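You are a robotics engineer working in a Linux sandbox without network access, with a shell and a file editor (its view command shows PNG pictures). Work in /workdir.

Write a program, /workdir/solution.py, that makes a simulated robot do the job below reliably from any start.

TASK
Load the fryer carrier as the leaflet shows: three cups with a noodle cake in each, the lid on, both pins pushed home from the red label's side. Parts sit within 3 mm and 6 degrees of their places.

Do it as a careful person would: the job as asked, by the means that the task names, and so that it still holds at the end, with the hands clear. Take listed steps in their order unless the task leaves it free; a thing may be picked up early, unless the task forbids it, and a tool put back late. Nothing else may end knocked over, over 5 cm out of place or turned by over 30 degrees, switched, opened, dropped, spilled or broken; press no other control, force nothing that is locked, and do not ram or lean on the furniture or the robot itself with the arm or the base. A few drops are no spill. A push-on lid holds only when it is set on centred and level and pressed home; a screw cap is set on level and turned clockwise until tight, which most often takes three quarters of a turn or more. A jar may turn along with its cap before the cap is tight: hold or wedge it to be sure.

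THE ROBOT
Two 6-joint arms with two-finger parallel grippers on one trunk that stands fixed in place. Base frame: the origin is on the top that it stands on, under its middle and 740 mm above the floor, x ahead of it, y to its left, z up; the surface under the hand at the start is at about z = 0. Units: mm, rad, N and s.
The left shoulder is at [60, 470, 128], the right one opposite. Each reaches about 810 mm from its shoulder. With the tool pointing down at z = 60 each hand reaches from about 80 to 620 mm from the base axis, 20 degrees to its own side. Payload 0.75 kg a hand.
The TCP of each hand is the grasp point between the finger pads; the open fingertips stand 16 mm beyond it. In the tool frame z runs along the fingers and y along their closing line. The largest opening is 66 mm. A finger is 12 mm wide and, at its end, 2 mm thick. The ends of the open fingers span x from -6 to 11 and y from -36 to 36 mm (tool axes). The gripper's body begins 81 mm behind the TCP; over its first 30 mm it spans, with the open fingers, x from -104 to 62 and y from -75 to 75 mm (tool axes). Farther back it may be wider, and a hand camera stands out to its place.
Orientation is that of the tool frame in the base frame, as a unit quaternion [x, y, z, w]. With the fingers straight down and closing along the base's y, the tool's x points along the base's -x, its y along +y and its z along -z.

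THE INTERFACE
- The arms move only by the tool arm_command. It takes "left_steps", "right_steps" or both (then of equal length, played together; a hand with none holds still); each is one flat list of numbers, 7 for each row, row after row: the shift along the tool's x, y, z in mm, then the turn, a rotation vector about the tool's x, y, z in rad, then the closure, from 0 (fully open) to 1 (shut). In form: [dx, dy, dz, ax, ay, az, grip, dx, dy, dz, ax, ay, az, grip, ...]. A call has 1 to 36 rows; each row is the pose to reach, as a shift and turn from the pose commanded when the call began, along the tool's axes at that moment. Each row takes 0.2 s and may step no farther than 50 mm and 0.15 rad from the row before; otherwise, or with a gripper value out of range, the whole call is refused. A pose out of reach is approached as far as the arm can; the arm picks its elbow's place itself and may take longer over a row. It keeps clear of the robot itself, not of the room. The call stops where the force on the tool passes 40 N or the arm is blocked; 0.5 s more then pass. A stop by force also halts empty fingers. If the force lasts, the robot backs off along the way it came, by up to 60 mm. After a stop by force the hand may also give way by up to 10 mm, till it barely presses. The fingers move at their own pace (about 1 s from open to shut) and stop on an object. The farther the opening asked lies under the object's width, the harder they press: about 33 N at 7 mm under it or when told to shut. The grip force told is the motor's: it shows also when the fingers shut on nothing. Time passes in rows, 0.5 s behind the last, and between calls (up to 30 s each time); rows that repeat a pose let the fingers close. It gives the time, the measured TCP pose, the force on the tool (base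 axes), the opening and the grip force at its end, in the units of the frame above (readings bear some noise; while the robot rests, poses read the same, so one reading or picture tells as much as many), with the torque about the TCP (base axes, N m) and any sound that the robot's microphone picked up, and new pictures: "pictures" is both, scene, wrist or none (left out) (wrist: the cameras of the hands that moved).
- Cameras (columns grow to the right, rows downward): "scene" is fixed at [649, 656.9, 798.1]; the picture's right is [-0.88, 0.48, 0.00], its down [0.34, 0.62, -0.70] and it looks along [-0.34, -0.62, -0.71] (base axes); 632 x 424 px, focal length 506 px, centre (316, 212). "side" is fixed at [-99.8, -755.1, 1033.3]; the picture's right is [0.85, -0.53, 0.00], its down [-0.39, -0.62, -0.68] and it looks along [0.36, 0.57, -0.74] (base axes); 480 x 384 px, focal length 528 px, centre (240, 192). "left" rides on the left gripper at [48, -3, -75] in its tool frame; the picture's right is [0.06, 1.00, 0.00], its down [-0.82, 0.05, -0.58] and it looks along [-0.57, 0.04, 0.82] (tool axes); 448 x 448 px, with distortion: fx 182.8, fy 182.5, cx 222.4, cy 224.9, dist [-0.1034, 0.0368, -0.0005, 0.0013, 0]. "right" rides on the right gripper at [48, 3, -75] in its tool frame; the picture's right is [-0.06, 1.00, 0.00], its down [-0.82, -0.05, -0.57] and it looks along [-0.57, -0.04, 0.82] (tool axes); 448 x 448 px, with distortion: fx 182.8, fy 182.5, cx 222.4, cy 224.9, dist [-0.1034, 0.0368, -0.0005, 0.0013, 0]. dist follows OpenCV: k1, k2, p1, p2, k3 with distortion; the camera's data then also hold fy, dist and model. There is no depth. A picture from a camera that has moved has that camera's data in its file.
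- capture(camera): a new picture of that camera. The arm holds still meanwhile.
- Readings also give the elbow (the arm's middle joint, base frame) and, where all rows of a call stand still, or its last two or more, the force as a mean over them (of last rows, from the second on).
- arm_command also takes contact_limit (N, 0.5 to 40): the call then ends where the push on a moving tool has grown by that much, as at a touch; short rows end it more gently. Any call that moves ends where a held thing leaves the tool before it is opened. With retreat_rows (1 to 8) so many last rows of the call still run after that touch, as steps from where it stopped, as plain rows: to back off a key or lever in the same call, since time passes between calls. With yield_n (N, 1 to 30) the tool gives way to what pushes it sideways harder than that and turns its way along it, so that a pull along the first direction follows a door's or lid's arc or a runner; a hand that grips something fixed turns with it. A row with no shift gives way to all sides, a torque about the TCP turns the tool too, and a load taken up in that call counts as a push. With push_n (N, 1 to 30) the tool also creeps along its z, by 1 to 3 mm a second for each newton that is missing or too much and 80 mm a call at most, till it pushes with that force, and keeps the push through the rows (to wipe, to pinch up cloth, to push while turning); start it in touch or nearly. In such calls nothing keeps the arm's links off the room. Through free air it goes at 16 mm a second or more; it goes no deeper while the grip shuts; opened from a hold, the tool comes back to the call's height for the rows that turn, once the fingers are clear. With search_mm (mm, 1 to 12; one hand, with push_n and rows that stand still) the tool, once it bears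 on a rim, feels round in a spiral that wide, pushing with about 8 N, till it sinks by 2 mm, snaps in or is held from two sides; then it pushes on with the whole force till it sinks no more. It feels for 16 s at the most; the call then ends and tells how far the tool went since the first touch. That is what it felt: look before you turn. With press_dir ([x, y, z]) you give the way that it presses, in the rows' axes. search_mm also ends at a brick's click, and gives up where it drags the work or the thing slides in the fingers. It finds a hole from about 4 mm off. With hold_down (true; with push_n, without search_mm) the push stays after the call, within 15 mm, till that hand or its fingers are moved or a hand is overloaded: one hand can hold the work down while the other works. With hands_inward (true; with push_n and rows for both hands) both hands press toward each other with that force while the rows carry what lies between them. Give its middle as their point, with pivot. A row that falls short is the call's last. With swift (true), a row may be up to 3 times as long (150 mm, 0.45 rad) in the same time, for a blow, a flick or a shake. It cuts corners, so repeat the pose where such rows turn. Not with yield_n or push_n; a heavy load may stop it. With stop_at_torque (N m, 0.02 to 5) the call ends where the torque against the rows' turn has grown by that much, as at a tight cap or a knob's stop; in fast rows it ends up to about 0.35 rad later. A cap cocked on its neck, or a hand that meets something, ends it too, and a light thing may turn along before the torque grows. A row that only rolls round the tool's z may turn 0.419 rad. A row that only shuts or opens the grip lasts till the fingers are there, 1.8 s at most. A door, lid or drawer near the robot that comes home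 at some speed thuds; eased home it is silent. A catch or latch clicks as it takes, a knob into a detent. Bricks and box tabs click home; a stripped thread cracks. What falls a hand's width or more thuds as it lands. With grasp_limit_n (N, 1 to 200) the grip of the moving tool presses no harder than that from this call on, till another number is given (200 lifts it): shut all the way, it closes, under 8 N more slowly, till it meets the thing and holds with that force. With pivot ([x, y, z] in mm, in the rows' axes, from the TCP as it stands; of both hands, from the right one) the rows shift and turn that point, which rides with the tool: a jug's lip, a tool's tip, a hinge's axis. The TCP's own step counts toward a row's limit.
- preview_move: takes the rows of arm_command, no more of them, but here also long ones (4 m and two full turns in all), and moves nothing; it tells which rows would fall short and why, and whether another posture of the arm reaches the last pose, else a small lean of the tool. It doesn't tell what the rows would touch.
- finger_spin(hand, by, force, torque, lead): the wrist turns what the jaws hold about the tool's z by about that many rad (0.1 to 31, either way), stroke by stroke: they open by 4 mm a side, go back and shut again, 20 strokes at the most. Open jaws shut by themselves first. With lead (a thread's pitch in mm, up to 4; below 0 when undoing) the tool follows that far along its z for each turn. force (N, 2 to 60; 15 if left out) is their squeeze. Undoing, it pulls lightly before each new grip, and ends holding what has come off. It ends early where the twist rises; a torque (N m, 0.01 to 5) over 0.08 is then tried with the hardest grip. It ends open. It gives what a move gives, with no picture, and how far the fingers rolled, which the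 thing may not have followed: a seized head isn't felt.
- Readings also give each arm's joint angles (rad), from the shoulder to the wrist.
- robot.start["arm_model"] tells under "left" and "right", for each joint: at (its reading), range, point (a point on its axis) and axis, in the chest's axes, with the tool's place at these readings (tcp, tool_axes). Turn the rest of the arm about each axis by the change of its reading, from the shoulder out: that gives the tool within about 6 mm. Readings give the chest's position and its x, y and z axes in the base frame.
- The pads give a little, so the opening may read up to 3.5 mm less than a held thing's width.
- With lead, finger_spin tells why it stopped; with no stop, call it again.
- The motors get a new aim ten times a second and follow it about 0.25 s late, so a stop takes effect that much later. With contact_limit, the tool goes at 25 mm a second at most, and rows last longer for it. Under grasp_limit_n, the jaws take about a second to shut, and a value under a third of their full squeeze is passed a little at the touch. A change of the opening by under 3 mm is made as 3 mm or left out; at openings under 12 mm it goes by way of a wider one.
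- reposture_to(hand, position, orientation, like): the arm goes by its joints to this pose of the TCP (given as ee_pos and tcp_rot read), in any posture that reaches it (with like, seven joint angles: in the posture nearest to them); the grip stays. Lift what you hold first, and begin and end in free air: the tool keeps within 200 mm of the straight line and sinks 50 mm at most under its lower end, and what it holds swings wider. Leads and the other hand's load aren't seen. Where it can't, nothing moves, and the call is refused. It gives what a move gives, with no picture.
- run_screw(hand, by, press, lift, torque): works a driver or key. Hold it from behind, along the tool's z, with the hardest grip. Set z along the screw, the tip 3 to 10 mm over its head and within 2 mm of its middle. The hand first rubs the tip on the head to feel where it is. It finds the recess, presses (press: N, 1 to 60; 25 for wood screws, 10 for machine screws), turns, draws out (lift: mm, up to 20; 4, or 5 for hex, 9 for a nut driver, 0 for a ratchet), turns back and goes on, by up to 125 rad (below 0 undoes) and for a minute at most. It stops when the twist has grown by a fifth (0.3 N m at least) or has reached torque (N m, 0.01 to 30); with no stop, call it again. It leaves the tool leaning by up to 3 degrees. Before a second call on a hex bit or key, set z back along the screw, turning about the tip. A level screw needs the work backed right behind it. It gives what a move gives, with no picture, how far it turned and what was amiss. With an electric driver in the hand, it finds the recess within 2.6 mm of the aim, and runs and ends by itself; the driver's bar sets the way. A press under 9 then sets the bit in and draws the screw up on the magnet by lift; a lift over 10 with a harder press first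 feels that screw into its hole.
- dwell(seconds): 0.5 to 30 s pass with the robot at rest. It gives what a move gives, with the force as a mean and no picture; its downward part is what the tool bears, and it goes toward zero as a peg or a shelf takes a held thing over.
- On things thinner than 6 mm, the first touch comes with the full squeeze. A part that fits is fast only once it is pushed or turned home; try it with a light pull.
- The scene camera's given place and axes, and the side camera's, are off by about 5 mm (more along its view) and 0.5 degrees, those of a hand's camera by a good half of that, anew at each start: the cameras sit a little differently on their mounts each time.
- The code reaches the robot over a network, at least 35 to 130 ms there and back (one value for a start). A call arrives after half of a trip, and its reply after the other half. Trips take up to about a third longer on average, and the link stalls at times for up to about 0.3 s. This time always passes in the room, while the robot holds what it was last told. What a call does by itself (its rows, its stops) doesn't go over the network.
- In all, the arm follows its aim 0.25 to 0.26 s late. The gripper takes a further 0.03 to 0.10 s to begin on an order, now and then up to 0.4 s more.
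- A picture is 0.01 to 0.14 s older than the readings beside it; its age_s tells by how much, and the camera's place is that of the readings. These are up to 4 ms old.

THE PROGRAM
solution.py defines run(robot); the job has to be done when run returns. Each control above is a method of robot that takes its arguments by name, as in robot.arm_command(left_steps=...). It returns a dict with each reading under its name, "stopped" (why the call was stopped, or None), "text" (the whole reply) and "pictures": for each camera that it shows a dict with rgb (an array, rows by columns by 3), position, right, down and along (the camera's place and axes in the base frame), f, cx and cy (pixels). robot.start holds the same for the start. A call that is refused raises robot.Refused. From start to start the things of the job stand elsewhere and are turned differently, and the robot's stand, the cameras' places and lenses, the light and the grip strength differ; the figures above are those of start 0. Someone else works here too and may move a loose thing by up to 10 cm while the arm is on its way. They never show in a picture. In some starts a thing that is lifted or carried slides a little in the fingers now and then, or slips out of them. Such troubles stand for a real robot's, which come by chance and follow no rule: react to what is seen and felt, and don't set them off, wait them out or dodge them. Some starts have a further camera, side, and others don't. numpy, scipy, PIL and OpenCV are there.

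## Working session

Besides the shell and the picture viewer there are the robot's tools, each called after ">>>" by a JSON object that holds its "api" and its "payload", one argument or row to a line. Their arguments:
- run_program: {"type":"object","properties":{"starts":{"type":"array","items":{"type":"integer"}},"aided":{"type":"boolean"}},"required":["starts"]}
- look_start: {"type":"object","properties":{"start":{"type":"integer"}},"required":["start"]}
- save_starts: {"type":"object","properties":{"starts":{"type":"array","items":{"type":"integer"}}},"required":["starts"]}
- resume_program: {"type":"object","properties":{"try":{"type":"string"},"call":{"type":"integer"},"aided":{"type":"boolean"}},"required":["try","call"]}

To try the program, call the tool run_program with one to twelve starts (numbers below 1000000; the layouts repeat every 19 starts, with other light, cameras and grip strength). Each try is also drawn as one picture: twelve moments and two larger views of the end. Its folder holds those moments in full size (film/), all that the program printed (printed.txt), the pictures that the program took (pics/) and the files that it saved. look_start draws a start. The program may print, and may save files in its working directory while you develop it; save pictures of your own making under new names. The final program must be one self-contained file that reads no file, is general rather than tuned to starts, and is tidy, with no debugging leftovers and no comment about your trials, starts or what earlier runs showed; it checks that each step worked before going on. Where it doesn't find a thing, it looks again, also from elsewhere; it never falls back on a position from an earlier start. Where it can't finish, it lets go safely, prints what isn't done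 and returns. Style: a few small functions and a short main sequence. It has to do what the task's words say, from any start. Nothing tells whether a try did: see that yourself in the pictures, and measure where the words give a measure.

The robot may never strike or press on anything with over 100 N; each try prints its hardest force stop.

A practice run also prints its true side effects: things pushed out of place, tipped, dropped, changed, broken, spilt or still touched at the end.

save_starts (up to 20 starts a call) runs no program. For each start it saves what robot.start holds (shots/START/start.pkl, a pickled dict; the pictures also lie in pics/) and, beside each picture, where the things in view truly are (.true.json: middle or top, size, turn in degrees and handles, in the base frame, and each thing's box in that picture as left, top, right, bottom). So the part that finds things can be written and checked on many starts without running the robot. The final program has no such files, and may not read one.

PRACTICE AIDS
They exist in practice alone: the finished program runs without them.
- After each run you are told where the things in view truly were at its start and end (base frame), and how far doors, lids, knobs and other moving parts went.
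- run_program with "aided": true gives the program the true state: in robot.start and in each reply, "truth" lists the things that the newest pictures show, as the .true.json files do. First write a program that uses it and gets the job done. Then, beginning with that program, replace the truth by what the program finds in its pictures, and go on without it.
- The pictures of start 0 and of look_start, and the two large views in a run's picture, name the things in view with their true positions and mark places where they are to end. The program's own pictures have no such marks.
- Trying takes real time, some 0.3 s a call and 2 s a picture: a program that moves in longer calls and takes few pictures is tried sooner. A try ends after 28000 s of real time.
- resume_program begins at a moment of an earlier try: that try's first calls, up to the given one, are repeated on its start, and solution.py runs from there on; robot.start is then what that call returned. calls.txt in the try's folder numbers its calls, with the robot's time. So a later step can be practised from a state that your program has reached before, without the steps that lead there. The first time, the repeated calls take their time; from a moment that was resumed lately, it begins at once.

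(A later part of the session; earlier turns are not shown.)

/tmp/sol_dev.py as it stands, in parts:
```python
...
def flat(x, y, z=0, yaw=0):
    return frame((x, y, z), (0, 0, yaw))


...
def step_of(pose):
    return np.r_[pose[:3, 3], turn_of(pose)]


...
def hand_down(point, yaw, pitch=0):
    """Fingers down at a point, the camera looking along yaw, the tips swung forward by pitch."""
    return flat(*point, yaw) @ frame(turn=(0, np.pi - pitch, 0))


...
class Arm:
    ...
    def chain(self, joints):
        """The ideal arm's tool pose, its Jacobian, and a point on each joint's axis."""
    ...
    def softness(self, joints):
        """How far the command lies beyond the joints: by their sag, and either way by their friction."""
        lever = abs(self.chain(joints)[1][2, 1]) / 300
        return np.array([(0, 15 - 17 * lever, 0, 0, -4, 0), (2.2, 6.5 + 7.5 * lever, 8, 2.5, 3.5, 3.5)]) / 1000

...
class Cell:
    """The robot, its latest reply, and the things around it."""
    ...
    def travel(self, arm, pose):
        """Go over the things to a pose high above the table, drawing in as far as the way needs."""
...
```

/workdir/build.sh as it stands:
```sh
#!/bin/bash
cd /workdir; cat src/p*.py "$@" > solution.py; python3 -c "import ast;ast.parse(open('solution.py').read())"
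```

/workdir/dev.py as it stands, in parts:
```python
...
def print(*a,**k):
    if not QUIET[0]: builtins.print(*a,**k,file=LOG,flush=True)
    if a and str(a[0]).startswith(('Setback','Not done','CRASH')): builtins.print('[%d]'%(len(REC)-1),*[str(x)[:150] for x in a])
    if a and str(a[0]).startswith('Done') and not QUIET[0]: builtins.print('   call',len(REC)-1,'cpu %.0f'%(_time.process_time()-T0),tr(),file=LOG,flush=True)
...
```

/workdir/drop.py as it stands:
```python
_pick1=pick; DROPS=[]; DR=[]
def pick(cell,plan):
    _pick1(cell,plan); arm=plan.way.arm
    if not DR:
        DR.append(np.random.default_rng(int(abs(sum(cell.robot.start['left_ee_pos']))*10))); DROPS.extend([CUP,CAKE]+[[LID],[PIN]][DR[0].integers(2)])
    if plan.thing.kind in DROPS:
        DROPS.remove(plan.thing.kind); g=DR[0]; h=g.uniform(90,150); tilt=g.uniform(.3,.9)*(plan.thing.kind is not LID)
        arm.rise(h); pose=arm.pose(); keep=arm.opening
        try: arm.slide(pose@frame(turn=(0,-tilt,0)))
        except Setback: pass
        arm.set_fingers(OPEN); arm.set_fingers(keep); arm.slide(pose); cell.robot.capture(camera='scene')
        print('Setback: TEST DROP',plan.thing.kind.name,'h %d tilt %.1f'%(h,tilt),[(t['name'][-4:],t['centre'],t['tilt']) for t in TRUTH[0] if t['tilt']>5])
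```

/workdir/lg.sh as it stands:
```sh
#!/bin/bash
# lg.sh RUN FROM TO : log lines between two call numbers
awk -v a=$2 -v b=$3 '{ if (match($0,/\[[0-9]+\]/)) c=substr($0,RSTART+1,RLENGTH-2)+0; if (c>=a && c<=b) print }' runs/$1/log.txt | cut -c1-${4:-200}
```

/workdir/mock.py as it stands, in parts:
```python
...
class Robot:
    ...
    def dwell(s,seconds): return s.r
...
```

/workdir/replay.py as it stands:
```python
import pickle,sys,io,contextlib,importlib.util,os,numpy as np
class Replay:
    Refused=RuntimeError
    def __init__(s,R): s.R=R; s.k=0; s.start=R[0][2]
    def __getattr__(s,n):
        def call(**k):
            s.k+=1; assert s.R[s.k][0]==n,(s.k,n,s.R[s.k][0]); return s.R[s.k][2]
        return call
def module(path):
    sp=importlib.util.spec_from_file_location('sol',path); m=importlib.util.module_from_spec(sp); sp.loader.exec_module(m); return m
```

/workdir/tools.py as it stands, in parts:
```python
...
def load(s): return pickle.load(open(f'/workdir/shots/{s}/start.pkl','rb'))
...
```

```bash
cd /workdir && sed -i 's/for t in TRUTH\[0\] if t\[.tilt.\]>5/for t in TRUTH[0] or [] if t["tilt"]>5/' drop.py && ./build.sh dev.py drop.py && timeout 550 python3 mock.py 0 0
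```

```text
[75] Setback: TEST DROP cup h 149 tilt 0.9 []
[154] Setback: TEST DROP cake h 143 tilt 0.5 []
[254] Setback: TEST DROP pin h 147 tilt 0.6 []
0 calls 388 40s DONE 
```

>>> {"api": "run_program", "payload": {
  "starts": [90,91,92,93,94,95,96,98],
  "aided": true
}}

```text
start 90: the program ran to its end; ended at 1124 s after 542 calls; force stops 0; side effects: none; picture: runs/028_start90/film.png
truly, at the start (base frame, mm): fryer carrier middle [387.0, 71.0, 43.0], turned -91.0 degrees; perforated steel cup middle [216.0, 402.0, 23.0], turned 43.0 degrees; small noodle cake middle [133.0, -184.0, 22.0], turned -84.0 degrees; perforated steel cup middle [71.0, 321.0, 23.0], turned -40.0 degrees; small noodle cake middle [205.0, -253.0, 22.0], turned -44.0 degrees; perforated steel cup middle [312.0, 319.0, 23.0], turned -16.0 degrees; small noodle cake middle [262.0, -172.0, 22.0], turned -4.0 degrees; carrier lid middle [535.0, 392.0, 16.0], turned 68.0 degrees; brass locking pin middle [134.0, -4.0, 9.0], turned 72.0 degrees; brass locking pin middle [402.0, -126.0, 9.0], turned -118.0 degrees; leaflet middle [631.0, -169.0, 133.0], turned -91.0 degrees; white cake dish middle [201.0, -215.0, 8.0], turned -84.0 degrees
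truly, at the end (base frame, mm): fryer carrier middle [387.0, 71.0, 43.0], turned -91.0 degrees; perforated steel cup middle [313.0, 71.0, 31.0], turned -96.0 degrees; small noodle cake middle [149.0, -144.0, 22.0], turned -83.0 degrees; perforated steel cup middle [314.0, 139.0, 31.0], turned -56.0 degrees; small noodle cake middle [186.0, 149.0, 22.0], turned -30.0 degrees; perforated steel cup middle [312.0, 4.0, 31.0], turned -106.0 degrees; small noodle cake middle [314.0, 4.0, 30.0], turned 3.0 degrees; carrier lid middle [535.0, 392.0, 16.0], turned 68.0 degrees; brass locking pin middle [134.0, -4.0, 9.0], turned 72.0 degrees; brass locking pin middle [402.0, -126.0, 9.0], turned -118.0 degrees; white cake dish middle [207.0, -205.0, 8.0], turned -83.0 degrees
[77] Setback: TEST DROP cup h 123 tilt 0.4 []
[80] Setback: the cup has slipped
[179] Setback: the hand doesn't get down to the cup
[193] Setback: the hand doesn't get down to the cup
[208] Setback: the hand doesn't get down to the cup
[223] Setback: the hand doesn't get down to the cup
[264] Setback: the hand doesn't get down to the cup
[312] Setback: TEST DROP cake h 124 tilt 0.8 []
[315] Setback: the cake has slipped
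[406] Setback: the right arm stopped in row 2 (right hand): the held thing left the tool; the commanded pose is now the measured one
[456] Setback: the way is out of reach
[472] Setback: the way is out of reach
[489] Setback: the way is out of reach
[506] Setback: the way is out of reach
[522] Setback: the way is out of reach
[538] Setback: the way is out of reach
[541] Not done: cake 2, cake 3, lid, pin 1, pin 2

start 91: the program ran to its end; ended at 1158 s after 526 calls; force stops 2, the hardest at 49 N; side effects: none; picture: runs/028_start91/film.png
truly, at the start (base frame, mm): fryer carrier middle [377.0, 37.0, 43.0], turned -90.0 degrees; perforated steel cup middle [147.0, 135.0, 23.0], turned 95.0 degrees; small noodle cake middle [268.0, -209.0, 22.0], turned -98.0 degrees; perforated steel cup middle [24.0, 245.0, 23.0], turned -75.0 degrees; small noodle cake middle [321.0, -293.0, 22.0], turned -58.0 degrees; perforated steel cup middle [174.0, 379.0, 23.0], turned -67.0 degrees; small noodle cake middle [397.0, -228.0, 22.0], turned -18.0 degrees; carrier lid middle [464.0, 368.0, 16.0], turned -120.0 degrees; brass locking pin middle [166.0, 266.0, 9.0], turned 53.0 degrees; brass locking pin middle [107.0, 10.0, 9.0], turned -43.0 degrees; white cake dish middle [327.0, -255.0, 8.0], turned -98.0 degrees; leaflet middle [633.0, -196.0, 133.0], turned -91.0 degrees
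truly, at the end (base frame, mm): fryer carrier middle [377.0, 37.0, 43.0], turned -90.0 degrees; perforated steel cup middle [302.0, -31.0, 31.0], turned -40.0 degrees; small noodle cake middle [271.0, -213.0, 22.0], turned -98.0 degrees; perforated steel cup middle [303.0, 37.0, 31.0], turned -135.0 degrees; small noodle cake middle [69.0, -113.0, 23.0], turned 84.0 degrees; perforated steel cup middle [302.0, 104.0, 31.0], turned -141.0 degrees; small noodle cake middle [400.0, -231.0, 22.0], turned -18.0 degrees; carrier lid middle [464.0, 368.0, 16.0], turned -120.0 degrees; brass locking pin middle [166.0, 266.0, 9.0], turned 53.0 degrees; brass locking pin middle [107.0, 10.0, 9.0], turned -43.0 degrees; white cake dish middle [330.0, -258.0, 8.0], turned -98.0 degrees; leaflet middle [633.0, -196.0, 133.0], turned -91.0 degrees
[77] Setback: TEST DROP cup h 115 tilt 0.7 [(' cup', [92.0, 110.0, 28.0], 90)]
[80] Setback: the cup has slipped
[272] Setback: TEST DROP cake h 113 tilt 0.5 [(' cup', [302.0, -31.0, 31.0], 180)]
[275] Setback: the cake has slipped
[342] Setback: the way is out of reach
[375] Setback: the cake has slipped
[439] Setback: the cake has slipped
[475] Setback: the right arm stopped in row 3 (right hand): the force on the tool passed its limit at 45 N (the readings are from after the stop); the commanded pose
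[499] Setback: the right arm stopped in row 2 (right hand): the force on the tool passed its limit at 49 N (the readings are from after the stop); the commanded pose
[523] Setback: the hand doesn't get down to the cake
[523] Setback: the way is out of reach
[523] Setback: the way is out of reach
[523] Setback: the way is out of reach
[523] Not done: cake 1, cake 2, cake 3, lid, pin 1, pin 2

start 92: the program ran to its end; ended at 926 s after 468 calls; force stops 9, the hardest at 54 N; side effects: carrier cake is still touched; picture: runs/028_start92/film.png
truly, at the start (base frame, mm): fryer carrier middle [212.0, 117.0, 43.0], turned -101.0 degrees; perforated steel cup middle [-81.0, 129.0, 23.0], turned -133.0 degrees; small noodle cake middle [129.0, -180.0, 22.0], turned -70.0 degrees; perforated steel cup middle [-63.0, 343.0, 23.0], turned 130.0 degrees; small noodle cake middle [216.0, -228.0, 22.0], turned -30.0 degrees; perforated steel cup middle [178.0, 336.0, 23.0], turned -87.0 degrees; small noodle cake middle [251.0, -135.0, 22.0], turned 10.0 degrees; carrier lid middle [341.0, 452.0, 16.0], turned -118.0 degrees; brass locking pin middle [84.0, 308.0, 9.0], turned -50.0 degrees; brass locking pin middle [29.0, 184.0, 9.0], turned 163.0 degrees; leaflet middle [475.0, -94.0, 133.0], turned -88.0 degrees; white cake dish middle [203.0, -192.0, 8.0], turned -70.0 degrees
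truly, at the end (base frame, mm): fryer carrier middle [212.0, 117.0, 43.0], turned -101.0 degrees; perforated steel cup middle [-112.0, 98.0, 28.0], turned 180.0 degrees; small noodle cake middle [431.0, 183.0, 186.0], turned -55.0 degrees; perforated steel cup middle [151.0, 197.0, 31.0], turned 150.0 degrees; small noodle cake middle [209.0, -229.0, 22.0], turned -29.0 degrees; perforated steel cup middle [138.0, 130.0, 31.0], turned -158.0 degrees; small noodle cake middle [243.0, -136.0, 22.0], turned 11.0 degrees; carrier lid middle [341.0, 450.0, 16.0], turned -118.0 degrees; brass locking pin middle [84.0, 308.0, 9.0], turned -50.0 degrees; brass locking pin middle [29.0, 184.0, 9.0], turned 163.0 degrees; leaflet middle [475.0, -94.0, 133.0], turned -88.0 degrees; white cake dish middle [196.0, -193.0, 8.0], turned -69.0 degrees
[68] Setback: the cup is not where it was
[88] Setback: TEST DROP cup h 106 tilt 0.3 [(' cup', [-112.0, 98.0, 28.0], 90)]
[91] Setback: the cup has slipped
[262] Setback: TEST DROP cake h 103 tilt 0.7 [(' cup', [-112.0, 98.0, 28.0], 90)]
[265] Setback: the cake has slipped
[330] Setback: the left arm stopped in row 1 (left hand): the held thing left the tool; the commanded pose is now the measured one
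[368] Setback: the left arm stopped in row 4 (left hand): the held thing left the tool; the commanded pose is now the measured one
[378] Setback: the left arm stopped in row 5 (left hand): the force on the tool passed its limit at 43 N (the readings are from after the stop); the commanded pose i
[388] Setback: the left arm stopped in row 5 (left hand): the force on the tool passed its limit at 46 N (the readings are from after the stop); the commanded pose i
[389] Setback: the way is out of reach
[390] Setback: the way is out of reach
[391] Setback: the way is out of reach
[391] Not done: cake 1, cake 2, cake 3, lid, pin 1, pin 2
[398] Setback: the left arm stopped in row 4 (left hand): the force on the tool passed its limit at 44 N (the readings are from after the stop); the commanded pose i
[409] Setback: the left arm stopped in row 3 (left hand): the force on the tool passed its limit at 41 N (the readings are from after the stop); the commanded pose i
[419] Setback: the left arm stopped in row 5 (left hand): the force on the tool passed its limit at 43 N (the readings are from after the stop); the commanded pose i
[431] Setback: the left arm stopped in row 3 (left hand): the force on the tool passed its limit at 48 N (the readings are from after the stop); the commanded pose i
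[441] Setback: the left arm stopped in row 3 (left hand): the force on the tool passed its limit at 48 N (the readings are from after the stop); the commanded pose i
[453] Setback: the left arm stopped in row 3 (left hand): the force on the tool passed its limit at 54 N (the readings are from after the stop); the commanded pose i
[463] Setback: the left arm stopped in row 3 (left hand): the force on the tool passed its limit at 45 N (the readings are from after the stop); the commanded pose i

start 93: the program ran to its end; ended at 886 s after 383 calls; force stops 0; side effects: none; picture: runs/028_start93/film.png
truly, at the start (base frame, mm): fryer carrier middle [409.0, 119.0, 43.0], turned -86.0 degrees; perforated steel cup middle [89.0, 179.0, 23.0], turned -64.0 degrees; small noodle cake middle [303.0, -140.0, 22.0], turned -103.0 degrees; perforated steel cup middle [216.0, 170.0, 23.0], turned -40.0 degrees; small noodle cake middle [349.0, -227.0, 22.0], turned -63.0 degrees; perforated steel cup middle [175.0, 365.0, 23.0], turned -36.0 degrees; small noodle cake middle [429.0, -169.0, 22.0], turned -23.0 degrees; carrier lid middle [418.0, 438.0, 16.0], turned 79.0 degrees; brass locking pin middle [217.0, 270.0, 9.0], turned -20.0 degrees; brass locking pin middle [131.0, 286.0, 9.0], turned -102.0 degrees; white cake dish middle [358.0, -190.0, 8.0], turned -103.0 degrees; leaflet middle [673.0, -129.0, 133.0], turned -89.0 degrees
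truly, at the end (base frame, mm): fryer carrier middle [409.0, 119.0, 43.0], turned -86.0 degrees; perforated steel cup middle [339.0, 45.0, 31.0], turned 9.0 degrees; small noodle cake middle [303.0, -140.0, 22.0], turned -103.0 degrees; perforated steel cup middle [335.0, 113.0, 31.0], turned 54.0 degrees; small noodle cake middle [349.0, -227.0, 22.0], turned -63.0 degrees; perforated steel cup middle [329.0, 181.0, 31.0], turned 59.0 degrees; small noodle cake middle [450.0, -153.0, 22.0], turned -26.0 degrees; carrier lid middle [418.0, 438.0, 16.0], turned 79.0 degrees; brass locking pin middle [217.0, 270.0, 9.0], turned -20.0 degrees; brass locking pin middle [131.0, 286.0, 9.0], turned -102.0 degrees; white cake dish middle [358.0, -190.0, 8.0], turned -103.0 degrees
[77] Setback: TEST DROP cup h 148 tilt 0.5 []
[79] Setback: the cup has slipped
[205] Setback: the hand doesn't get down to the cup
[257] Setback: TEST DROP cake h 118 tilt 0.5 []
[260] Setback: the cake has slipped
[314] Setback: no way to move the cake
[327] Setback: no way to move the cake
[340] Setback: no way to move the cake
[353] Setback: no way to move the cake
[366] Setback: no way to move the cake
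[379] Setback: no way to move the cake
[382] Not done: cake 1, cake 2, cake 3, lid, pin 1, pin 2

start 94: the program ran to its end; ended at 183 s after 81 calls; force stops 0; side effects: none; picture: runs/028_start94/film.png
truly, at the start (base frame, mm): fryer carrier middle [435.0, 32.0, 43.0], turned -89.0 degrees; perforated steel cup middle [438.0, 354.0, 23.0], turned -130.0 degrees; small noodle cake middle [141.0, -204.0, 22.0], turned -84.0 degrees; perforated steel cup middle [306.0, 371.0, 23.0], turned 105.0 degrees; small noodle cake middle [213.0, -272.0, 22.0], turned -44.0 degrees; perforated steel cup middle [157.0, 346.0, 23.0], turned 29.0 degrees; small noodle cake middle [270.0, -191.0, 22.0], turned -4.0 degrees; carrier lid middle [385.0, 255.0, 16.0], turned 176.0 degrees; brass locking pin middle [227.0, 142.0, 9.0], turned 149.0 degrees; brass locking pin middle [501.0, -226.0, 9.0], turned -120.0 degrees; white cake dish middle [209.0, -234.0, 8.0], turned -84.0 degrees; leaflet middle [675.0, -246.0, 133.0], turned -90.0 degrees
truly, at the end (base frame, mm): fryer carrier middle [435.0, 32.0, 43.0], turned -89.0 degrees; perforated steel cup middle [544.0, 321.0, 28.0], turned -106.0 degrees; small noodle cake middle [141.0, -204.0, 22.0], turned -84.0 degrees; perforated steel cup middle [306.0, 371.0, 23.0], turned 105.0 degrees; small noodle cake middle [213.0, -272.0, 22.0], turned -44.0 degrees; perforated steel cup middle [157.0, 346.0, 23.0], turned 29.0 degrees; small noodle cake middle [270.0, -191.0, 22.0], turned -4.0 degrees; carrier lid middle [385.0, 255.0, 16.0], turned 176.0 degrees; brass locking pin middle [227.0, 142.0, 9.0], turned 149.0 degrees; brass locking pin middle [501.0, -226.0, 9.0], turned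 -120.0 degrees; white cake dish middle [209.0, -234.0, 8.0], turned -84.0 degrees
[75] Setback: the way is out of reach
[77] Setback: the way is out of reach
[78] Setback: the way is out of reach
[79] Setback: the way is out of reach
[79] Not done: cup 1, cup 2, cup 3, cake 1, cake 2, cake 3, lid, pin 1, pin 2
[79] Setback: the way is out of reach
[80] Setback: the way is out of reach
[81] Setback: the way is out of reach
[81] Setback: the way is out of reach

start 95: the program ran to its end; ended at 837 s after 372 calls; force stops 0; side effects: none; picture: runs/028_start95/film.png
truly, at the start (base frame, mm): fryer carrier middle [364.0, 50.0, 43.0], turned -90.0 degrees; perforated steel cup middle [294.0, 276.0, 23.0], turned -109.0 degrees; small noodle cake middle [247.0, -193.0, 22.0], turned -97.0 degrees; perforated steel cup middle [254.0, 415.0, 23.0], turned -97.0 degrees; small noodle cake middle [302.0, -275.0, 22.0], turned -57.0 degrees; perforated steel cup middle [194.0, 26.0, 23.0], turned -5.0 degrees; small noodle cake middle [376.0, -208.0, 22.0], turned -17.0 degrees; carrier lid middle [541.0, 280.0, 16.0], turned 165.0 degrees; brass locking pin middle [188.0, 247.0, 9.0], turned -64.0 degrees; brass locking pin middle [169.0, 172.0, 9.0], turned 120.0 degrees; white cake dish middle [307.0, -237.0, 8.0], turned -97.0 degrees; leaflet middle [610.0, -162.0, 133.0], turned -87.0 degrees
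truly, at the end (base frame, mm): fryer carrier middle [364.0, 50.0, 43.0], turned -90.0 degrees; perforated steel cup middle [290.0, -19.0, 31.0], turned -139.0 degrees; small noodle cake middle [247.0, -193.0, 22.0], turned -97.0 degrees; perforated steel cup middle [290.0, 51.0, 31.0], turned -157.0 degrees; small noodle cake middle [308.0, -257.0, 22.0], turned -63.0 degrees; perforated steel cup middle [290.0, 118.0, 31.0], turned -91.0 degrees; small noodle cake middle [376.0, -208.0, 22.0], turned -17.0 degrees; carrier lid middle [541.0, 280.0, 16.0], turned 165.0 degrees; brass locking pin middle [188.0, 247.0, 9.0], turned -64.0 degrees; brass locking pin middle [169.0, 172.0, 9.0], turned 120.0 degrees; white cake dish middle [307.0, -237.0, 8.0], turned -97.0 degrees; leaflet middle [610.0, -162.0, 133.0], turned -87.0 degrees
[75] Setback: TEST DROP cup h 146 tilt 0.5 []
[77] Setback: the cup has slipped
[201] Setback: TEST DROP cake h 113 tilt 0.4 []
[204] Setback: the cake has slipped
[266] Setback: the way is out of reach
[287] Setback: the way is out of reach
[307] Setback: the way is out of reach
[327] Setback: the way is out of reach
[348] Setback: the way is out of reach
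[368] Setback: the way is out of reach
[371] Not done: cake 1, cake 2, cake 3, lid, pin 1, pin 2

start 96: the program ran to its end; ended at 965 s after 473 calls; force stops 5, the hardest at 47 N; side effects: none; picture: runs/028_start96/film.png
truly, at the start (base frame, mm): fryer carrier middle [401.0, 121.0, 43.0], turned -95.0 degrees; perforated steel cup middle [207.0, 345.0, 23.0], turned 79.0 degrees; small noodle cake middle [256.0, -163.0, 22.0], turned -76.0 degrees; perforated steel cup middle [216.0, 189.0, 23.0], turned 138.0 degrees; small noodle cake middle [337.0, -220.0, 22.0], turned -36.0 degrees; perforated steel cup middle [255.0, 454.0, 23.0], turned 18.0 degrees; small noodle cake middle [382.0, -132.0, 22.0], turned 4.0 degrees; carrier lid middle [522.0, 368.0, 16.0], turned -171.0 degrees; brass locking pin middle [78.0, 284.0, 9.0], turned 171.0 degrees; brass locking pin middle [78.0, 124.0, 9.0], turned 170.0 degrees; white cake dish middle [328.0, -184.0, 8.0], turned -76.0 degrees; leaflet middle [663.0, -164.0, 133.0], turned -86.0 degrees
truly, at the end (base frame, mm): fryer carrier middle [401.0, 121.0, 43.0], turned -95.0 degrees; perforated steel cup middle [333.0, 195.0, 31.0], turned 58.0 degrees; small noodle cake middle [134.0, 64.0, 18.0], turned 66.0 degrees; perforated steel cup middle [327.0, 127.0, 31.0], turned -173.0 degrees; small noodle cake middle [348.0, -208.0, 22.0], turned -38.0 degrees; perforated steel cup middle [321.0, 60.0, 31.0], turned -18.0 degrees; small noodle cake middle [395.0, -120.0, 22.0], turned 2.0 degrees; carrier lid middle [522.0, 368.0, 16.0], turned -171.0 degrees; brass locking pin middle [78.0, 284.0, 9.0], turned 171.0 degrees; brass locking pin middle [78.0, 124.0, 9.0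], turned 170.0 degrees; white cake dish middle [342.0, -170.0, 8.0], turned -78.0 degrees
[78] Setback: TEST DROP cup h 147 tilt 0.7 []
[80] Setback: the cup has slipped
[241] Setback: TEST DROP cake h 118 tilt 0.4 []
[244] Setback: the cake has slipped
[310] Setback: the way is out of reach
[334] Setback: the right arm stopped in row 4 (right hand): the held thing left the tool; the commanded pose is now the measured one
[368] Setback: the cake has slipped
[413] Setback: the right arm stopped in row 4 (right hand): the force on the tool passed its limit at 40 N (the readings are from after the stop); the commanded pose
[424] Setback: the right arm stopped in row 5 (right hand): the force on the tool passed its limit at 40 N (the readings are from after the stop); the commanded pose
[434] Setback: the right arm stopped in row 4 (right hand): the force on the tool passed its limit at 40 N (the readings are from after the stop); the commanded pose
[439] Not done: cake 1, cake 2, cake 3, lid, pin 1, pin 2
[445] Setback: the right arm stopped in row 4 (right hand): the force on the tool passed its limit at 40 N (the readings are from after the stop); the commanded pose
[455] Setback: the right arm stopped in row 5 (right hand): the force on the tool passed its limit at 47 N (the readings are from after the stop); the commanded pose

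start 98: the program ran to its end; ended at 1250 s after 495 calls; force stops 0; side effects: carrier cup on the floor; picture: runs/028_start98/film.png
truly, at the start (base frame, mm): fryer carrier middle [429.0, 16.0, 43.0], turned -92.0 degrees; perforated steel cup middle [254.0, 18.0, 23.0], turned -108.0 degrees; small noodle cake middle [327.0, -252.0, 22.0], turned -104.0 degrees; perforated steel cup middle [400.0, 343.0, 23.0], turned 8.0 degrees; small noodle cake middle [371.0, -341.0, 22.0], turned -64.0 degrees; perforated steel cup middle [403.0, 257.0, 23.0], turned -117.0 degrees; small noodle cake middle [453.0, -284.0, 22.0], turned -24.0 degrees; carrier lid middle [583.0, 311.0, 16.0], turned 42.0 degrees; brass locking pin middle [145.0, 256.0, 9.0], turned 19.0 degrees; brass locking pin middle [244.0, -80.0, 9.0], turned -29.0 degrees; white cake dish middle [380.0, -304.0, 8.0], turned -104.0 degrees; leaflet middle [684.0, -212.0, 133.0], turned -89.0 degrees
truly, at the end (base frame, mm): fryer carrier middle [429.0, 16.0, 43.0], turned -92.0 degrees; perforated steel cup middle [1819.0, 307.0, -717.0], turned -13.0 degrees; small noodle cake middle [326.0, -276.0, 22.0], turned -98.0 degrees; perforated steel cup middle [400.0, 343.0, 23.0], turned 8.0 degrees; small noodle cake middle [380.0, -360.0, 22.0], turned -58.0 degrees; perforated steel cup middle [403.0, 257.0, 23.0], turned -117.0 degrees; small noodle cake middle [455.0, -296.0, 22.0], turned -17.0 degrees; carrier lid middle [583.0, 311.0, 16.0], turned 42.0 degrees; brass locking pin middle [145.0, 256.0, 9.0], turned 19.0 degrees; brass locking pin middle [244.0, -80.0, 9.0], turned -29.0 degrees; white cake dish middle [386.0, -324.0, 8.0], turned -97.0 degrees
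[95] Setback: the cup is not where it was
[116] Setback: TEST DROP cup h 117 tilt 0.9 [(' cup', [831.0, 524.0, -712.0], 90)]
[119] Setback: the cup has slipped
[248] Setback: the cup was missed
[273] Setback: the cup was missed
[293] Setback: the cup is not where it was
[397] Setback: the cup is not where it was
[488] Setback: the cup was missed
[493] Not done: cup 1, cup 2, cup 3, cake 1, cake 2, cake 3, lid, pin 1, pin 2
```

```bash
cd /workdir && for s in 90 91 92 93 95 96 98; do echo == $s; grep -E "CONFIRM.*True|PICK|TEST" runs/028_start$s/log.txt | awk '/TEST/{f=1} f' | sed -E 's/ +/ /g; s/CONFIRM/C/; s/True //; s/cost //; s/\[ ?-?[0-9.]+ -?[0-9.]+ ?\] \[/[/; s/(pitch [0-9.]+).*/\1/' | cut -c1-70 | head -24 | paste -sd'|' | cut -c1-1500; done
```

```text
== 90
Setback: TEST DROP cup h 123 tilt 0.4 []|C [122] cup sure [306.8 320.4] 0 err 7.8 0 tilt 0.0|C [133] cup sure [306.6 320.5] 0 err 7.6 0 tilt 0.0|PICK [133] cup left 2.0 [306.6 320.5 43.3] pitch 0.25|PICK [166] cup left 1.6 [225. 403.5 43.1] pitch 0.05|PICK [182] cup left 1.6 [223.6 399.9 43.1] pitch 0.05|PICK [196] cup left 1.9 [223.5 403.9 43.1] pitch 0.05|PICK [211] cup left 2.0 [222. 400.5 43.1] pitch 0.05|PICK [226] cup left 2.4 [225.3 401.9 43.1] pitch 0.05|PICK [252] cup left 2.8 [ 78.4 320.6 43.1] pitch 0.05|PICK [267] cup left 3.4 [ 77.6 320.2 43.1] pitch 0.05|PICK [293] cake right 2.5 [ 137. -184.7 41.3] pitch 0.25|Setback: TEST DROP cake h 124 tilt 0.8 []|C [358] cake sure [ 148.7 -150.8] 180 err 4.8 180 tilt 3.1|C [368] cake sure [ 147.8 -153. ] 0 err 3.9 0 tilt 0.0|PICK [368] cake right 2.6 [ 266.7 -173.1 41.3] pitch 0.25|PICK [395] cake right 3.4 [ 207.6 -255.5 41.1] pitch 0.45|C [412] cake sure [ 209. -251.5] 180 err 4.0 180 tilt 3.1|C [422] cake sure [ 208.3 -253.3] 180 err 3.6 180 tilt 3.1|PICK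 [422] cake right 10.5 [ 214.6 -259.6 18.3] pitch 0.78|C [453] cake sure [183.9 133.7] 62 err 15.5 62 tilt 1.6|PICK [453] cake left 2.7 [195.5 166.2 27.8] pitch 0.91|C [469] cake sure [184.2 133.5] 62 err 15.6 62 tilt 1.6|PICK [469] cake left 2.8 [195.9 166. 27.8] pitch 0.91
== 91
Setback: TEST DROP cup h 115 tilt 0.7 [(' cup', [92.0, 110.0, 28.0], 9|C [122] cup sure [ 70. 102.1] 24 err 23.3 24 tilt 1.6|C [132] cup sure [ 69.9 101.4] 26 err 23.8 26 tilt 1.6|PICK [132] cup left 3.0 [106. 118.9 35.4] pitch 0.52|C [163] cup sure [187.9 -1. ] 0 err 0.1 0 tilt 0.0|PICK [163] cup right 1.2 [186. -0.5 43.1] pitch 0.05|PICK [199] cup left 1.4 [ 25.8 244.3 43.1] pitch 0.05|PICK [225] cup left 2.8 [176.8 378.9 43.1] pitch 0.05|PICK [252] cake right 1.9 [ 320.2 -289.3 41.1] pitch 0.05|Setback: TEST DROP cake h 113 tilt 0.5 [(' cup', [302.0, -31.0, 31.0],|C [318] cake sure [ 327.5 -265.7] 180 err 2.3 180 tilt 3.1|C [328] cake sure [ 327.5 -266.7] 180 err 1.4 180 tilt 3.1|PICK [328] cake right 10.1 [ 322.9 -269.3 21.9] pitch 0.78|C [365] cake sure [ 86. -121.4] -179 err 17.0 -179 tilt 1.6|PICK [365] cake right 3.1 [ 51.9 -124. 29.7] pitch 0.58|C [419] cake sure [ 51.2 -121.6] -1 err 17.9 -1 tilt 1.6|C [429] cake sure [ 51.6 -123. ] 2 err 17.4 2 tilt 1.6|PICK [429] cake right 2.6 [ 85.7 -119.6 29.7] pitch 0.58|C [445] cake [ 86. -122.4] -179 err 17.1 -179 tilt 1.6|C [455] cake sure [ 51.8 -123.3] 1 err 17.2 1 tilt 1.6|C [465] cake sure [ 86.9 -122.6] -179 err 17.9 -179 tilt 1.6|PICK [465] cake right 3.6 [ 50.3 -125. 25.8] pitch 1.04|C [488] cake sure [ 86.9 -123.1] 180 err 18.0 180 tilt 1.6|PICK [488] cake right 4.1 [ 52.7 -128.1 27.8] pitch 0.91
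== 92
Setback: TEST DROP cup h 106 tilt 0.3 [(' cup', [-112.0, 98.0, 28.0], |C [97] cup [ 257.9 -175.9] -0 err 460.3 -0 tilt 1.6|C [109] cup [ 131.8 -165.5] -143 err 359.0 -143 tilt 1.6|PICK [194] cup left 1.6 [181.3 334. 43.1] pitch 0.05|PICK [218] cup left 1.4 [-61.3 342.3 43.1] pitch 0.05|PICK [243] cake right 2.4 [ 128. -182. 41.3] pitch 0.25|Setback: TEST DROP cake h 103 tilt 0.7 [(' cup', [-112.0, 98.0, 28.0],|C [308] cake sure [ 150.2 -152.8] 176 err 16.3 176 tilt 1.6|C [318] cake sure [ 133.1 -150.7] -4 err 1.0 -4 tilt 3.1|PICK [318] cake left 10.8 [ 132.1 -145.5 21.9] pitch 0.78|C [356] cake sure [328.7 -3.4] -180 err 17.7 -180 tilt 1.6|PICK [356] cake left 3.8 [298.9 -3.7 32.4] pitch 0.52
== 93
Setback: TEST DROP cup h 148 tilt 0.5 []|C [85] cup [ 314.1 -153.9] 179 err 338.4 179 tilt 1.6|C [133] cup sure [ 72.5 166. ] 0 err 1.1 0 tilt 0.0|C [143] cup sure [ 72.9 165.3] 0 err 1.7 0 tilt 0.0|PICK [143] cup left 1.2 [ 71.9 163.5 43.1] pitch 0.05|PICK [167] cup left 1.5 [214.4 165.7 43.1] pitch 0.05|PICK [192] cup left 2.2 [174.4 363.5 43.1] pitch 0.05|PICK [208] cup left 2.4 [172.9 362.8 43.1] pitch 0.05|PICK [238] cake right 3.1 [ 424.8 -175. 41.1] pitch 0.45|Setback: TEST DROP cake h 118 tilt 0.5 []|C [303] cake sure [ 448.1 -158. ] 180 err 5.3 180 tilt 3.1|C [314] cake sure [ 446.9 -158.2] 180 err 6.0 180 tilt 3.1|C [327] cake sure [ 446.6 -158.1] 180 err 6.1 180 tilt 3.1|C [340] cake sure [ 446.5 -158.6] 180 err 6.7 180 tilt 3.1|C [353] cake sure [ 446.4 -158.6] 180 err 6.6 180 tilt 3.1|C [366] cake sure [ 446.4 -158.7] 180 err 6.8 180 tilt 3.1|C [379] cake sure [ 446.1 -158.9] 180 err 7.1 180 tilt 3.1
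== 95
Setback: TEST DROP cup h 146 tilt 0.5 []|C [83] cup sure [161.3 48.8] 0 err 2.8 0 tilt 0.0|C [94] cup sure [161.7 47.6] 0 err 1.6 0 tilt 0.0|PICK [94] cup left 1.7 [292.7 277.1 43.3] pitch 0.25|PICK [122] cup left 1.4 [256.4 416.1 43.1] pitch 0.05|PICK [148] cup left 1.2 [163. 47.6 43.1] pitch 0.05|PICK [180] cake right 2.0 [ 301.7 -271.2 41.1] pitch 0.05|Setback: TEST DROP cake h 113 tilt 0.4 []|C [247] cake sure [ 307.1 -254.4] 180 err 2.8 180 tilt 3.1|C [257] cake sure [ 306.7 -255.5] 180 err 2.0 180 tilt 3.1|PICK [257] cake right 11.7 [ 303. -259.2 21.9] pitch 0.78|C [280] cake sure [ 306.2 -255.8] 180 err 2.1 180 tilt 3.1|PICK [280] cake right 11.7 [ 302.5 -259.5 21.9] pitch 0.78|C [300] cake sure [ 306. -256.] 180 err 2.2 180 tilt 3.1|PICK [300] cake right 11.7 [ 302.3 -259.7 21.9] pitch 0.78|C [320] cake sure [ 305.7 -256.1] 180 err 2.5 180 tilt 3.1|PICK [320] cake right 11.7 [ 302. -259.8 21.9] pitch 0.78|C [340] cake sure [ 305.3 -256.4] 180 err 2.7 180 tilt 3.1|PICK [340] cake right 11.7 [ 301.6 -260.1 21.9] pitch 0.78|C [361] cake sure [ 305.2 -256.5] 180 err 2.8 180 tilt 3.1|PICK [361] cake right 11.7 [ 301.5 -260.2 21.9] pitch 0.78
== 96
Setback: TEST DROP cup h 147 tilt 0.7 []|C [86] cup [ 340.1 -147.2] 2 err 358.4 2 tilt 1.6|C [97] cup [ 382. -140.3] 105 err 368.8 105 tilt 1.6|C [134] cup sure [225.3 259.3] 0 err 5.4 0 tilt 0.0|C [144] cup sure [225. 259.2] 0 err 5.7 0 tilt 0.0|PICK [144] cup left 1.3 [253.2 450.1 43.1] pitch 0.05|PICK [168] cup left 1.5 [210.7 184.3 43.1] pitch 0.05|PICK [196] cup left 1.3 [226.9 257.5 43.1] pitch 0.05|PICK [222] cake right 3.0 [ 246.2 -167.6 41.1] pitch 0.45|Setback: TEST DROP cake h 118 tilt 0.4 []|C [287] cake sure [ 253.4 -148.4] 180 err 7.9 180 tilt 3.1|C [297] cake sure [ 251.7 -149.7] 180 err 10.0 180 tilt 3.1|PICK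 [297] cake right 10.6 [ 249. -154.2 21.9] pitch 0.78|C [323] cake sure [ 251.7 -150.4] 180 err 10.2 180 tilt 3.1|PICK [323] cake right 10.9 [ 247.3 -142.8 18.3] pitch 0.78|C [358] cake sure [235.1 -58.1] -179 err 10.9 -179 tilt 1.6|PICK [358] cake right 3.5 [200.9 -58.9 29.9] pitch 0.52|C [374] cake [199.7 -61.4] 2 err 25.7 2 tilt 1.6|C [384] cake sure [234.9 -60.7] -177 err 10.6 -177 tilt 1.6|C [394] cake sure [199.4 -62. ] 2 err 26.1 2 tilt 1.6|PICK [394] cake right 6.9 [229.3 -63.5 32.1] pitch 0.58
== 98
Setback: TEST DROP cup h 117 tilt 0.9 [(' cup', [831.0, 524.0, -712.0]|C [161] cup [ 273.2 -221.2] -30 err 495.5 -30 tilt 1.6|C [172] cup [ 318.4 -232.9] 165 err 497.1 165 tilt 1.6|C [172] cup [ 519.6 -282.9] 152 err 552.4 152 tilt 1.6|C [182] cup [ 467.5 -304. ] 75 err 564.7 75 tilt 1.6|C [219] cup [ 318.4 -239.9] 170 err 504.0 170 tilt 1.6|C [229] cup sure [ 323.8 -231. ] 166 err 494.4 166 tilt 1.6|C [239] cup sure [ 314. -237.7] 167 err 502.6 167 tilt 1.6|PICK [239] cup right 3.8 [ 274.9 -228.4 39.4] pitch 0.52|C [263] cup sure [ 327.3 -227.2] 165 err 490.1 165 tilt 1.6|PICK [263] cup right 4.5 [ 286.2 -216. 35.8] pitch 0.95|C [288] cup sure [ 326.2 -224.8] 166 err 487.9 166 tilt 1.6|PICK [288] cup right 5.2 [ 287.7 -215.1 39.8] pitch 0.95|C [296] cup [ 752.2 -605.3] 0 err 930.3 0 tilt 0.0|C [306] cup [ 749.9 -625.6] 0 err 948.4 0 tilt 0.0|C [316] cup [ 715.1 -620.6] 0 err 931.4 0 tilt 0.0|C [326] cup [ 711. -600.6] 0 err 911.2 0 tilt 0.0|C [374] cup [ 336.5 -219.3] -119 err 480.9 -119 tilt 1.6|C [384] cup sure [ 320. -228.7] 164 err 492.8 164 tilt 1.6|C [394] cup sure [ 322.2 -229.9] 164 err 493.6 164 tilt 1.6|PICK [394] cup right 5.9 [ 287.8 -220.1 41.9] pitch 0.52|C [400] cup [ 801.8 -612.8] 146 err 956.9 146 tilt 1.6|C [411] cup [ 787.6 -604.5] 146 err 943.4 146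 tilt 1.6|C [458] cup [ 329.8 -222.5] 166 err 485.1 166 tilt 1.6
```

```bash
cd /workdir && ./lg.sh 028_start90 133 197 150 | grep -v "^  fit.*meas"; grep -E "CONFIRM" runs/028_start90/log.txt | head -12 | cut -c1-100; ./lg.sh 028_start93 192 206 150
```

```text
CONFIRM [133] cup True sure [306.8 320.4] [306.6 320.5] 0 err 7.6 0 tilt 0.0
PICK [133] cup left cost 2.0 [306.6 320.5  43.3] pitch 0.25 [ 0.5 -0.2  2.4  0.   0.6  0. ]
  fit 228 [136] obse cup 0.74 len 501 moved [-0.5  0.4  0.1] [0. 0. 0.] at [306.1 321.    0.1]
  fit 229 [138] obse cup 0.75 len 660 moved [ 0.6 -0.2  0.9] [-0.2 -0.3  0. ] at [307.1 320.4   0.9]
  settle True 1 [-0.   0.7  0. ] [ 0.  -0.2  0.3]
  lower [141] True 2 [ 0.3 -0.1 -0.2] [0.1 0.1 0.1] [1.1, 0.5, 6.0]
  settle True 0 [ 0.3 -0.1 -0.2] [0.1 0.1 0.1]
  fingers [142] left 0 55.2 19.4
  load [143] cup ref [-0.4  0.1  0.6] [-0.1 -0.4  0. ]
  load [147] cup  [ 0.2  0.  -0.9] [-0.5  0.2  0.1]
  fit 234 [147] obse carrier 0.75 len 907 moved [ 0.1 -0.6 -0.2] [0.  0.2 0.1] at [319.2  70.2  -0.2]
  load [149] cup  [ 0.1  0.  -0.9] [-0.4  0.1  0.1]
  fit 237 [149] obse carrier 0.74 len 1010 moved [ 0.5 -0.  -0.2] [-0.1  0.1  0.1] at [319.5  70.6  -0.2]
  settle True 9 [-0.3  0.7 -0.5] [0.5 0.1 0.3]
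  ENTRY a cup left 0.24 0.7 -0.5 0.8 0.5 0.0 0.0 -0.1 1.0
  feel [161] True 2 [-0.1 -0.8  3.5] [-0.  -0.1 -0.3] [3.0, -4.9, -4.7]
  lower [162] True 1 [-0.8 -0.7  1.9] [-0.4 -0.1 -0.1] [3.0, -4.4, 9.6]
  load [163] cup  [-0.   0.  -0.7] [-0.3  0.3  0.1]
  fit 240 [166] obse carrier 0.74 len 1178 moved [-0.2 -0.4 -0.8] [-0.  0. -0.] at [318.9  70.3  -0.8]
Done: cup 1
   call 166 cpu 63 rier(387,71,43|-91,0) cup(312,4,31|-109,0)
PICK [166] cup left cost 1.6 [225.  403.5  43.1] pitch 0.05 [ 0.4 -0.4  2.6 -0.   0.9  1.2]
  fit 242 [171] obse cup 0.75 len 461 moved [-0.4 -0.8 -0.4] [0. 0. 0.] at [223.3 401.3  -0.4]
  fit 243 [173] obse cup 0.75 len 652 moved [-0.3  0.3  0. ] [-0.   0.1  0. ] at [223.3 402.    0. ]
  settle True 1 [ 0.2 -0.   1. ] [0.  0.2 0. ]
   [175] ["left hand out of reach, approached as far as the arm can: row 3 (row 3: the arm would meet the robot's body; short by 3.0 mm and 0.0 rad)"]
   [176] ["left hand out of reach, approached as far as the arm can: row 1 (row 1: the arm would meet the robot's body; short by 4.0 mm and 0.0 rad)"]
   [177] ["left hand out of reach, approached as far as the arm can: row 1 (row 1: the arm would meet the robot's body; short by 4.0 mm and 0.0 rad)"]
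   [178] ["left hand out of reach, approached as far as the arm can: row 1 (row 1: the arm would meet the robot's body; short by 4.0 mm and 0.0 rad)"]
   [179] ["left hand out of reach, approached as far as the arm can: row 1 (row 1: the arm would meet the robot's body; short by 3.0 mm and 0.0 rad)"]
  lower [179] False 5 [-1.4 -0.6 18.8] [-0.   0.3 -0.2] [-0.9, 1.3, 7.2]
Setback: the hand doesn't get down to the cup
PICK [182] cup left cost 1.6 [223.6 399.9  43.1] pitch 0.05 [ 0.3 -0.4  2.6  0.1  0.9 -1.3]
  fit 244 [185] obse cup 0.71 len 457 moved [ 0.9 -0.5  0.2] [ 0.1  0.  -0. ] at [224.5 401.4   0.2]
  fit 245 [187] obse cup 0.70 len 643 moved [-0.2 -0.1  0.4] [-0.1 -0.2  0. ] at [223.4 401.8   0.4]
  settle True 1 [ 1.   0.1 -1. ] [-0.2 -0.  -0.1]
   [189] ["left hand out of reach, approached as far as the arm can: row 3 (row 3: the arm would meet the robot's body; short by 5.0 mm and 0.0 rad)"]
   [190] ["left hand out of reach, approached as far as the arm can: row 1 (row 1: the arm would meet the robot's body; short by 3.0 mm and 0.0 rad)"]
   [191] ["left hand out of reach, approached as far as the arm can: row 1 (row 1: the arm would meet the robot's body; short by 3.0 mm and 0.0 rad)"]
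   [192] ["left hand out of reach, approached as far as the arm can: row 2 (row 2: the arm would meet the robot's body; short by 7.0 mm and 0.0 rad)"]
   [193] ["left hand out of reach, approached as far as the arm can: row 1 (row 1: the arm would meet the robot's body; short by 4.0 mm and 0.0 rad)"]
  lower [193] False 5 [ 1.4  0.  16.7] [-0.2 -0.  -0.2] [-1.1, -1.3, 6.6]
Setback: the hand doesn't get down to the cup
PICK [196] cup left cost 1.9 [223.5 403.9  43.1] pitch 0.05 [ 0.4 -0.4  2.6 -0.   1.   2. ]
CONFIRM [37] carrier True sure [306.5  81.3] [318.1  69.9] -1 err 6.1 -0 tilt 0.0
CONFIRM [37] leaflet True sure [ 632. -172.] [ 633.9 -172.1] -2 err 4.3 -1 tilt 0.0
CONFIRM [59] dish True sure [ 205.8 -214.2] [ 203.8 -215.7] 5 err 2.9 -1 tilt 0.0
CONFIRM [59] lid True sure [540.8 386.8] [543.4 389.4] 158 err 8.8 0 tilt 0.0
CONFIRM [59] cake True sure [ 208. -256.] [ 208.7 -254.4] 0 err 4.0 0 tilt 0.0
CONFIRM [59] cake True sure [ 136. -188.] [ 137.2 -185.4] 0 err 4.4 0 tilt 0.0
CONFIRM [59] cake True sure [ 268. -172.] [ 266.6 -173.7] 0 err 4.9 0 tilt 0.0
CONFIRM [59] cup True sure [ 76. 320.] [ 77.5 322.1] 0 err 6.5 0 tilt 0.0
CONFIRM [59] cup True sure [224. 400.] [223.6 401.9] 0 err 7.7 0 tilt 0.0
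CONFIRM [59] cup True sure [316. 320.] [319.8 318.3] 0 err 7.9 0 tilt 0.0
CONFIRM [59] pin True sure [152.  -8.] [155.3  -8.9] 161 err 5.1 -1 tilt 0.0
CONFIRM [59] pin True sure [ 388. -120.] [ 392.9 -119.5] -27 err 6.1 1 tilt 0.0
  fit 348 [192] obse carrier 0.71 len 1405 moved [ 0.7  0.2 -0. ] [-0.1  0.1  0.1] at [334.6 110.4  -0. ]
  fit 349 [192] meas cup 0.62 len 461 moved [-1.4 -1.1 -2.6] [ 0.   2.2 -0. ] at [333.1 109.4   5. ]
Done: cup 2
   call 192 cpu 77 rier(409,119,43|-86,0) cup(339,45,31|9,0) cup(335,113,31|54,0)
PICK [192] cup left cost 2.2 [174.4 363.5  43.1] pitch 0.05 [ 0.8 -0.4  2.7 -0.1  1.   2.6]
  fit 350 [197] obse cup 0.70 len 479 moved [-0.6  1.   0.1] [-0.2 -0.1 -0. ] at [174.3 362.6   0.1]
  fit 351 [199] obse cup 0.69 len 694 moved [ 0.4  0.2 -0.2] [-0.4 -0.3 -0. ] at [175.1 362.2  -0.2]
  settle True 1 [-0.1 -0.1 -0.4] [ 0.1  0.  -0. ]
   [202] ["left hand out of reach, approached as far as the arm can: row 2 (row 2: the arm would meet the robot's body; short by 5.0 mm and 0.0 rad)"]
   [203] ["left hand out of reach, approached as far as the arm can: row 2 (row 2: the arm would meet the robot's body; short by 5.0 mm and 0.0 rad)"]
   [204] ["left hand out of reach, approached as far as the arm can: row 2 (row 2: the arm would meet the robot's body; short by 5.0 mm and 0.0 rad)"]
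   [205] ["left hand out of reach, approached as far as the arm can: row 2 (row 2: the arm would meet the robot's body; short by 5.0 mm and 0.0 rad)"]
  lower [205] False 5 [0.4 0.1 5. ] [ 0.1 -0.1  0. ] [-0.1, 1.4, 5.9]
Setback: the hand doesn't get down to the cup
```

```bash
cd /workdir && grep -c "meet the robot" runs/*/log.txt | grep -v ":0"; cat > pv.py <<'E'
def run(robot):
    import re,json
    st=pickle.load(open('/workdir/shots/86/start.pkl','rb'))
    class R: start=st; arm_command=robot.arm_command
    R.arm_command=staticmethod(robot.arm_command)
    cell=Cell(R); cell.reply=robot.dwell(seconds=.5); out=[]; arm=cell.arms[0]
    for bearing in (-0.6,):
      F=flat(*arm.shoulder[:2],0,bearing); cell.travel(arm,F@hand_down((230,0,200),0)); q=arm.joints; sag,fr=arm.softness(q); back=inv(arm.chain(q+sag+arm.play*fr)[0])
      for pitch,radii in ((0.05,(120,135,150,165,180,195,210)),(-0.25,(110,130,150,170)),(0.25,(150,175,200,225)),(0.45,(190,215,240,265))):
        for r in radii:
          for h in np.arange(-5,6)*np.pi/6:
            zs=[200]+list(range(130,9,-5)); rows=[step_of(back@F@hand_down((r,0,z),0,pitch)@flat(0,0,0,h)) for z in zs]
            try: rep=robot.preview_move(left_steps=[float(x) for row in rows for x in (*row,0)]); t=rep['text']
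            except robot.Refused as e: t='REFUSED '+str(e)
            out.append((pitch,r,h,t))
    json.dump(out,open('pv.json','w')); builtins.print(out[3][3][:700]); builtins.print(out[70][3][:300])
E
./build.sh dev.py pv.py
```

```text
runs/011_start21/log.txt:95
runs/016_start78/log.txt:2
runs/016_start80/log.txt:2
runs/026_start86/log.txt:2
runs/028_start90/log.txt:24
runs/028_start93/log.txt:4
runs/028_start96/log.txt:4
```

>>> {"api": "resume_program", "payload": {
  "try": "017_start86",
  "call": 1
}}

```text
start 86: the program ran to its end; ended at 33 s after 211 calls; force stops 0; side effects: none; picture: runs/029_start86/film.png
truly, at the start (base frame, mm): fryer carrier middle [350.0, 48.0, 43.0], turned -88.0 degrees; perforated steel cup middle [425.0, 314.0, 23.0], turned -74.0 degrees; small noodle cake middle [246.0, -173.0, 22.0], turned -97.0 degrees; perforated steel cup middle [539.0, 281.0, 23.0], turned 0.0 degrees; small noodle cake middle [302.0, -255.0, 22.0], turned -57.0 degrees; perforated steel cup middle [331.0, 247.0, 23.0], turned -12.0 degrees; small noodle cake middle [375.0, -189.0, 22.0], turned -17.0 degrees; carrier lid middle [242.0, 452.0, 16.0], turned 47.0 degrees; brass locking pin middle [195.0, 228.0, 9.0], turned 100.0 degrees; brass locking pin middle [171.0, 84.0, 9.0], turned 137.0 degrees; white cake dish middle [306.0, -218.0, 8.0], turned -97.0 degrees; leaflet middle [598.0, -235.0, 133.0], turned -87.0 degrees
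truly, at the end (base frame, mm): fryer carrier middle [350.0, 48.0, 43.0], turned -88.0 degrees; perforated steel cup middle [425.0, 314.0, 23.0], turned -74.0 degrees; small noodle cake middle [246.0, -173.0, 22.0], turned -97.0 degrees; perforated steel cup middle [539.0, 281.0, 23.0], turned 0.0 degrees; small noodle cake middle [302.0, -255.0, 22.0], turned -57.0 degrees; perforated steel cup middle [331.0, 247.0, 23.0], turned -12.0 degrees; small noodle cake middle [375.0, -189.0, 22.0], turned -17.0 degrees; carrier lid middle [242.0, 452.0, 16.0], turned 47.0 degrees; brass locking pin middle [195.0, 228.0, 9.0], turned 100.0 degrees; brass locking pin middle [171.0, 84.0, 9.0], turned 137.0 degrees; white cake dish middle [306.0, -218.0, 8.0], turned -97.0 degrees; leaflet middle [598.0, -235.0, 133.0], turned -87.0 degrees
left hand would fall short: row 9, 10, 11, 12, 13, 14, 15, 16, 17, 18, 19, 20, 21, 22, 23, 24, 25, 26 (row 9: the arm would meet the robot's body; short by 5.0 mm and 0.0 rad; no clear posture reaches the last pose from here)
every row is in reach
```

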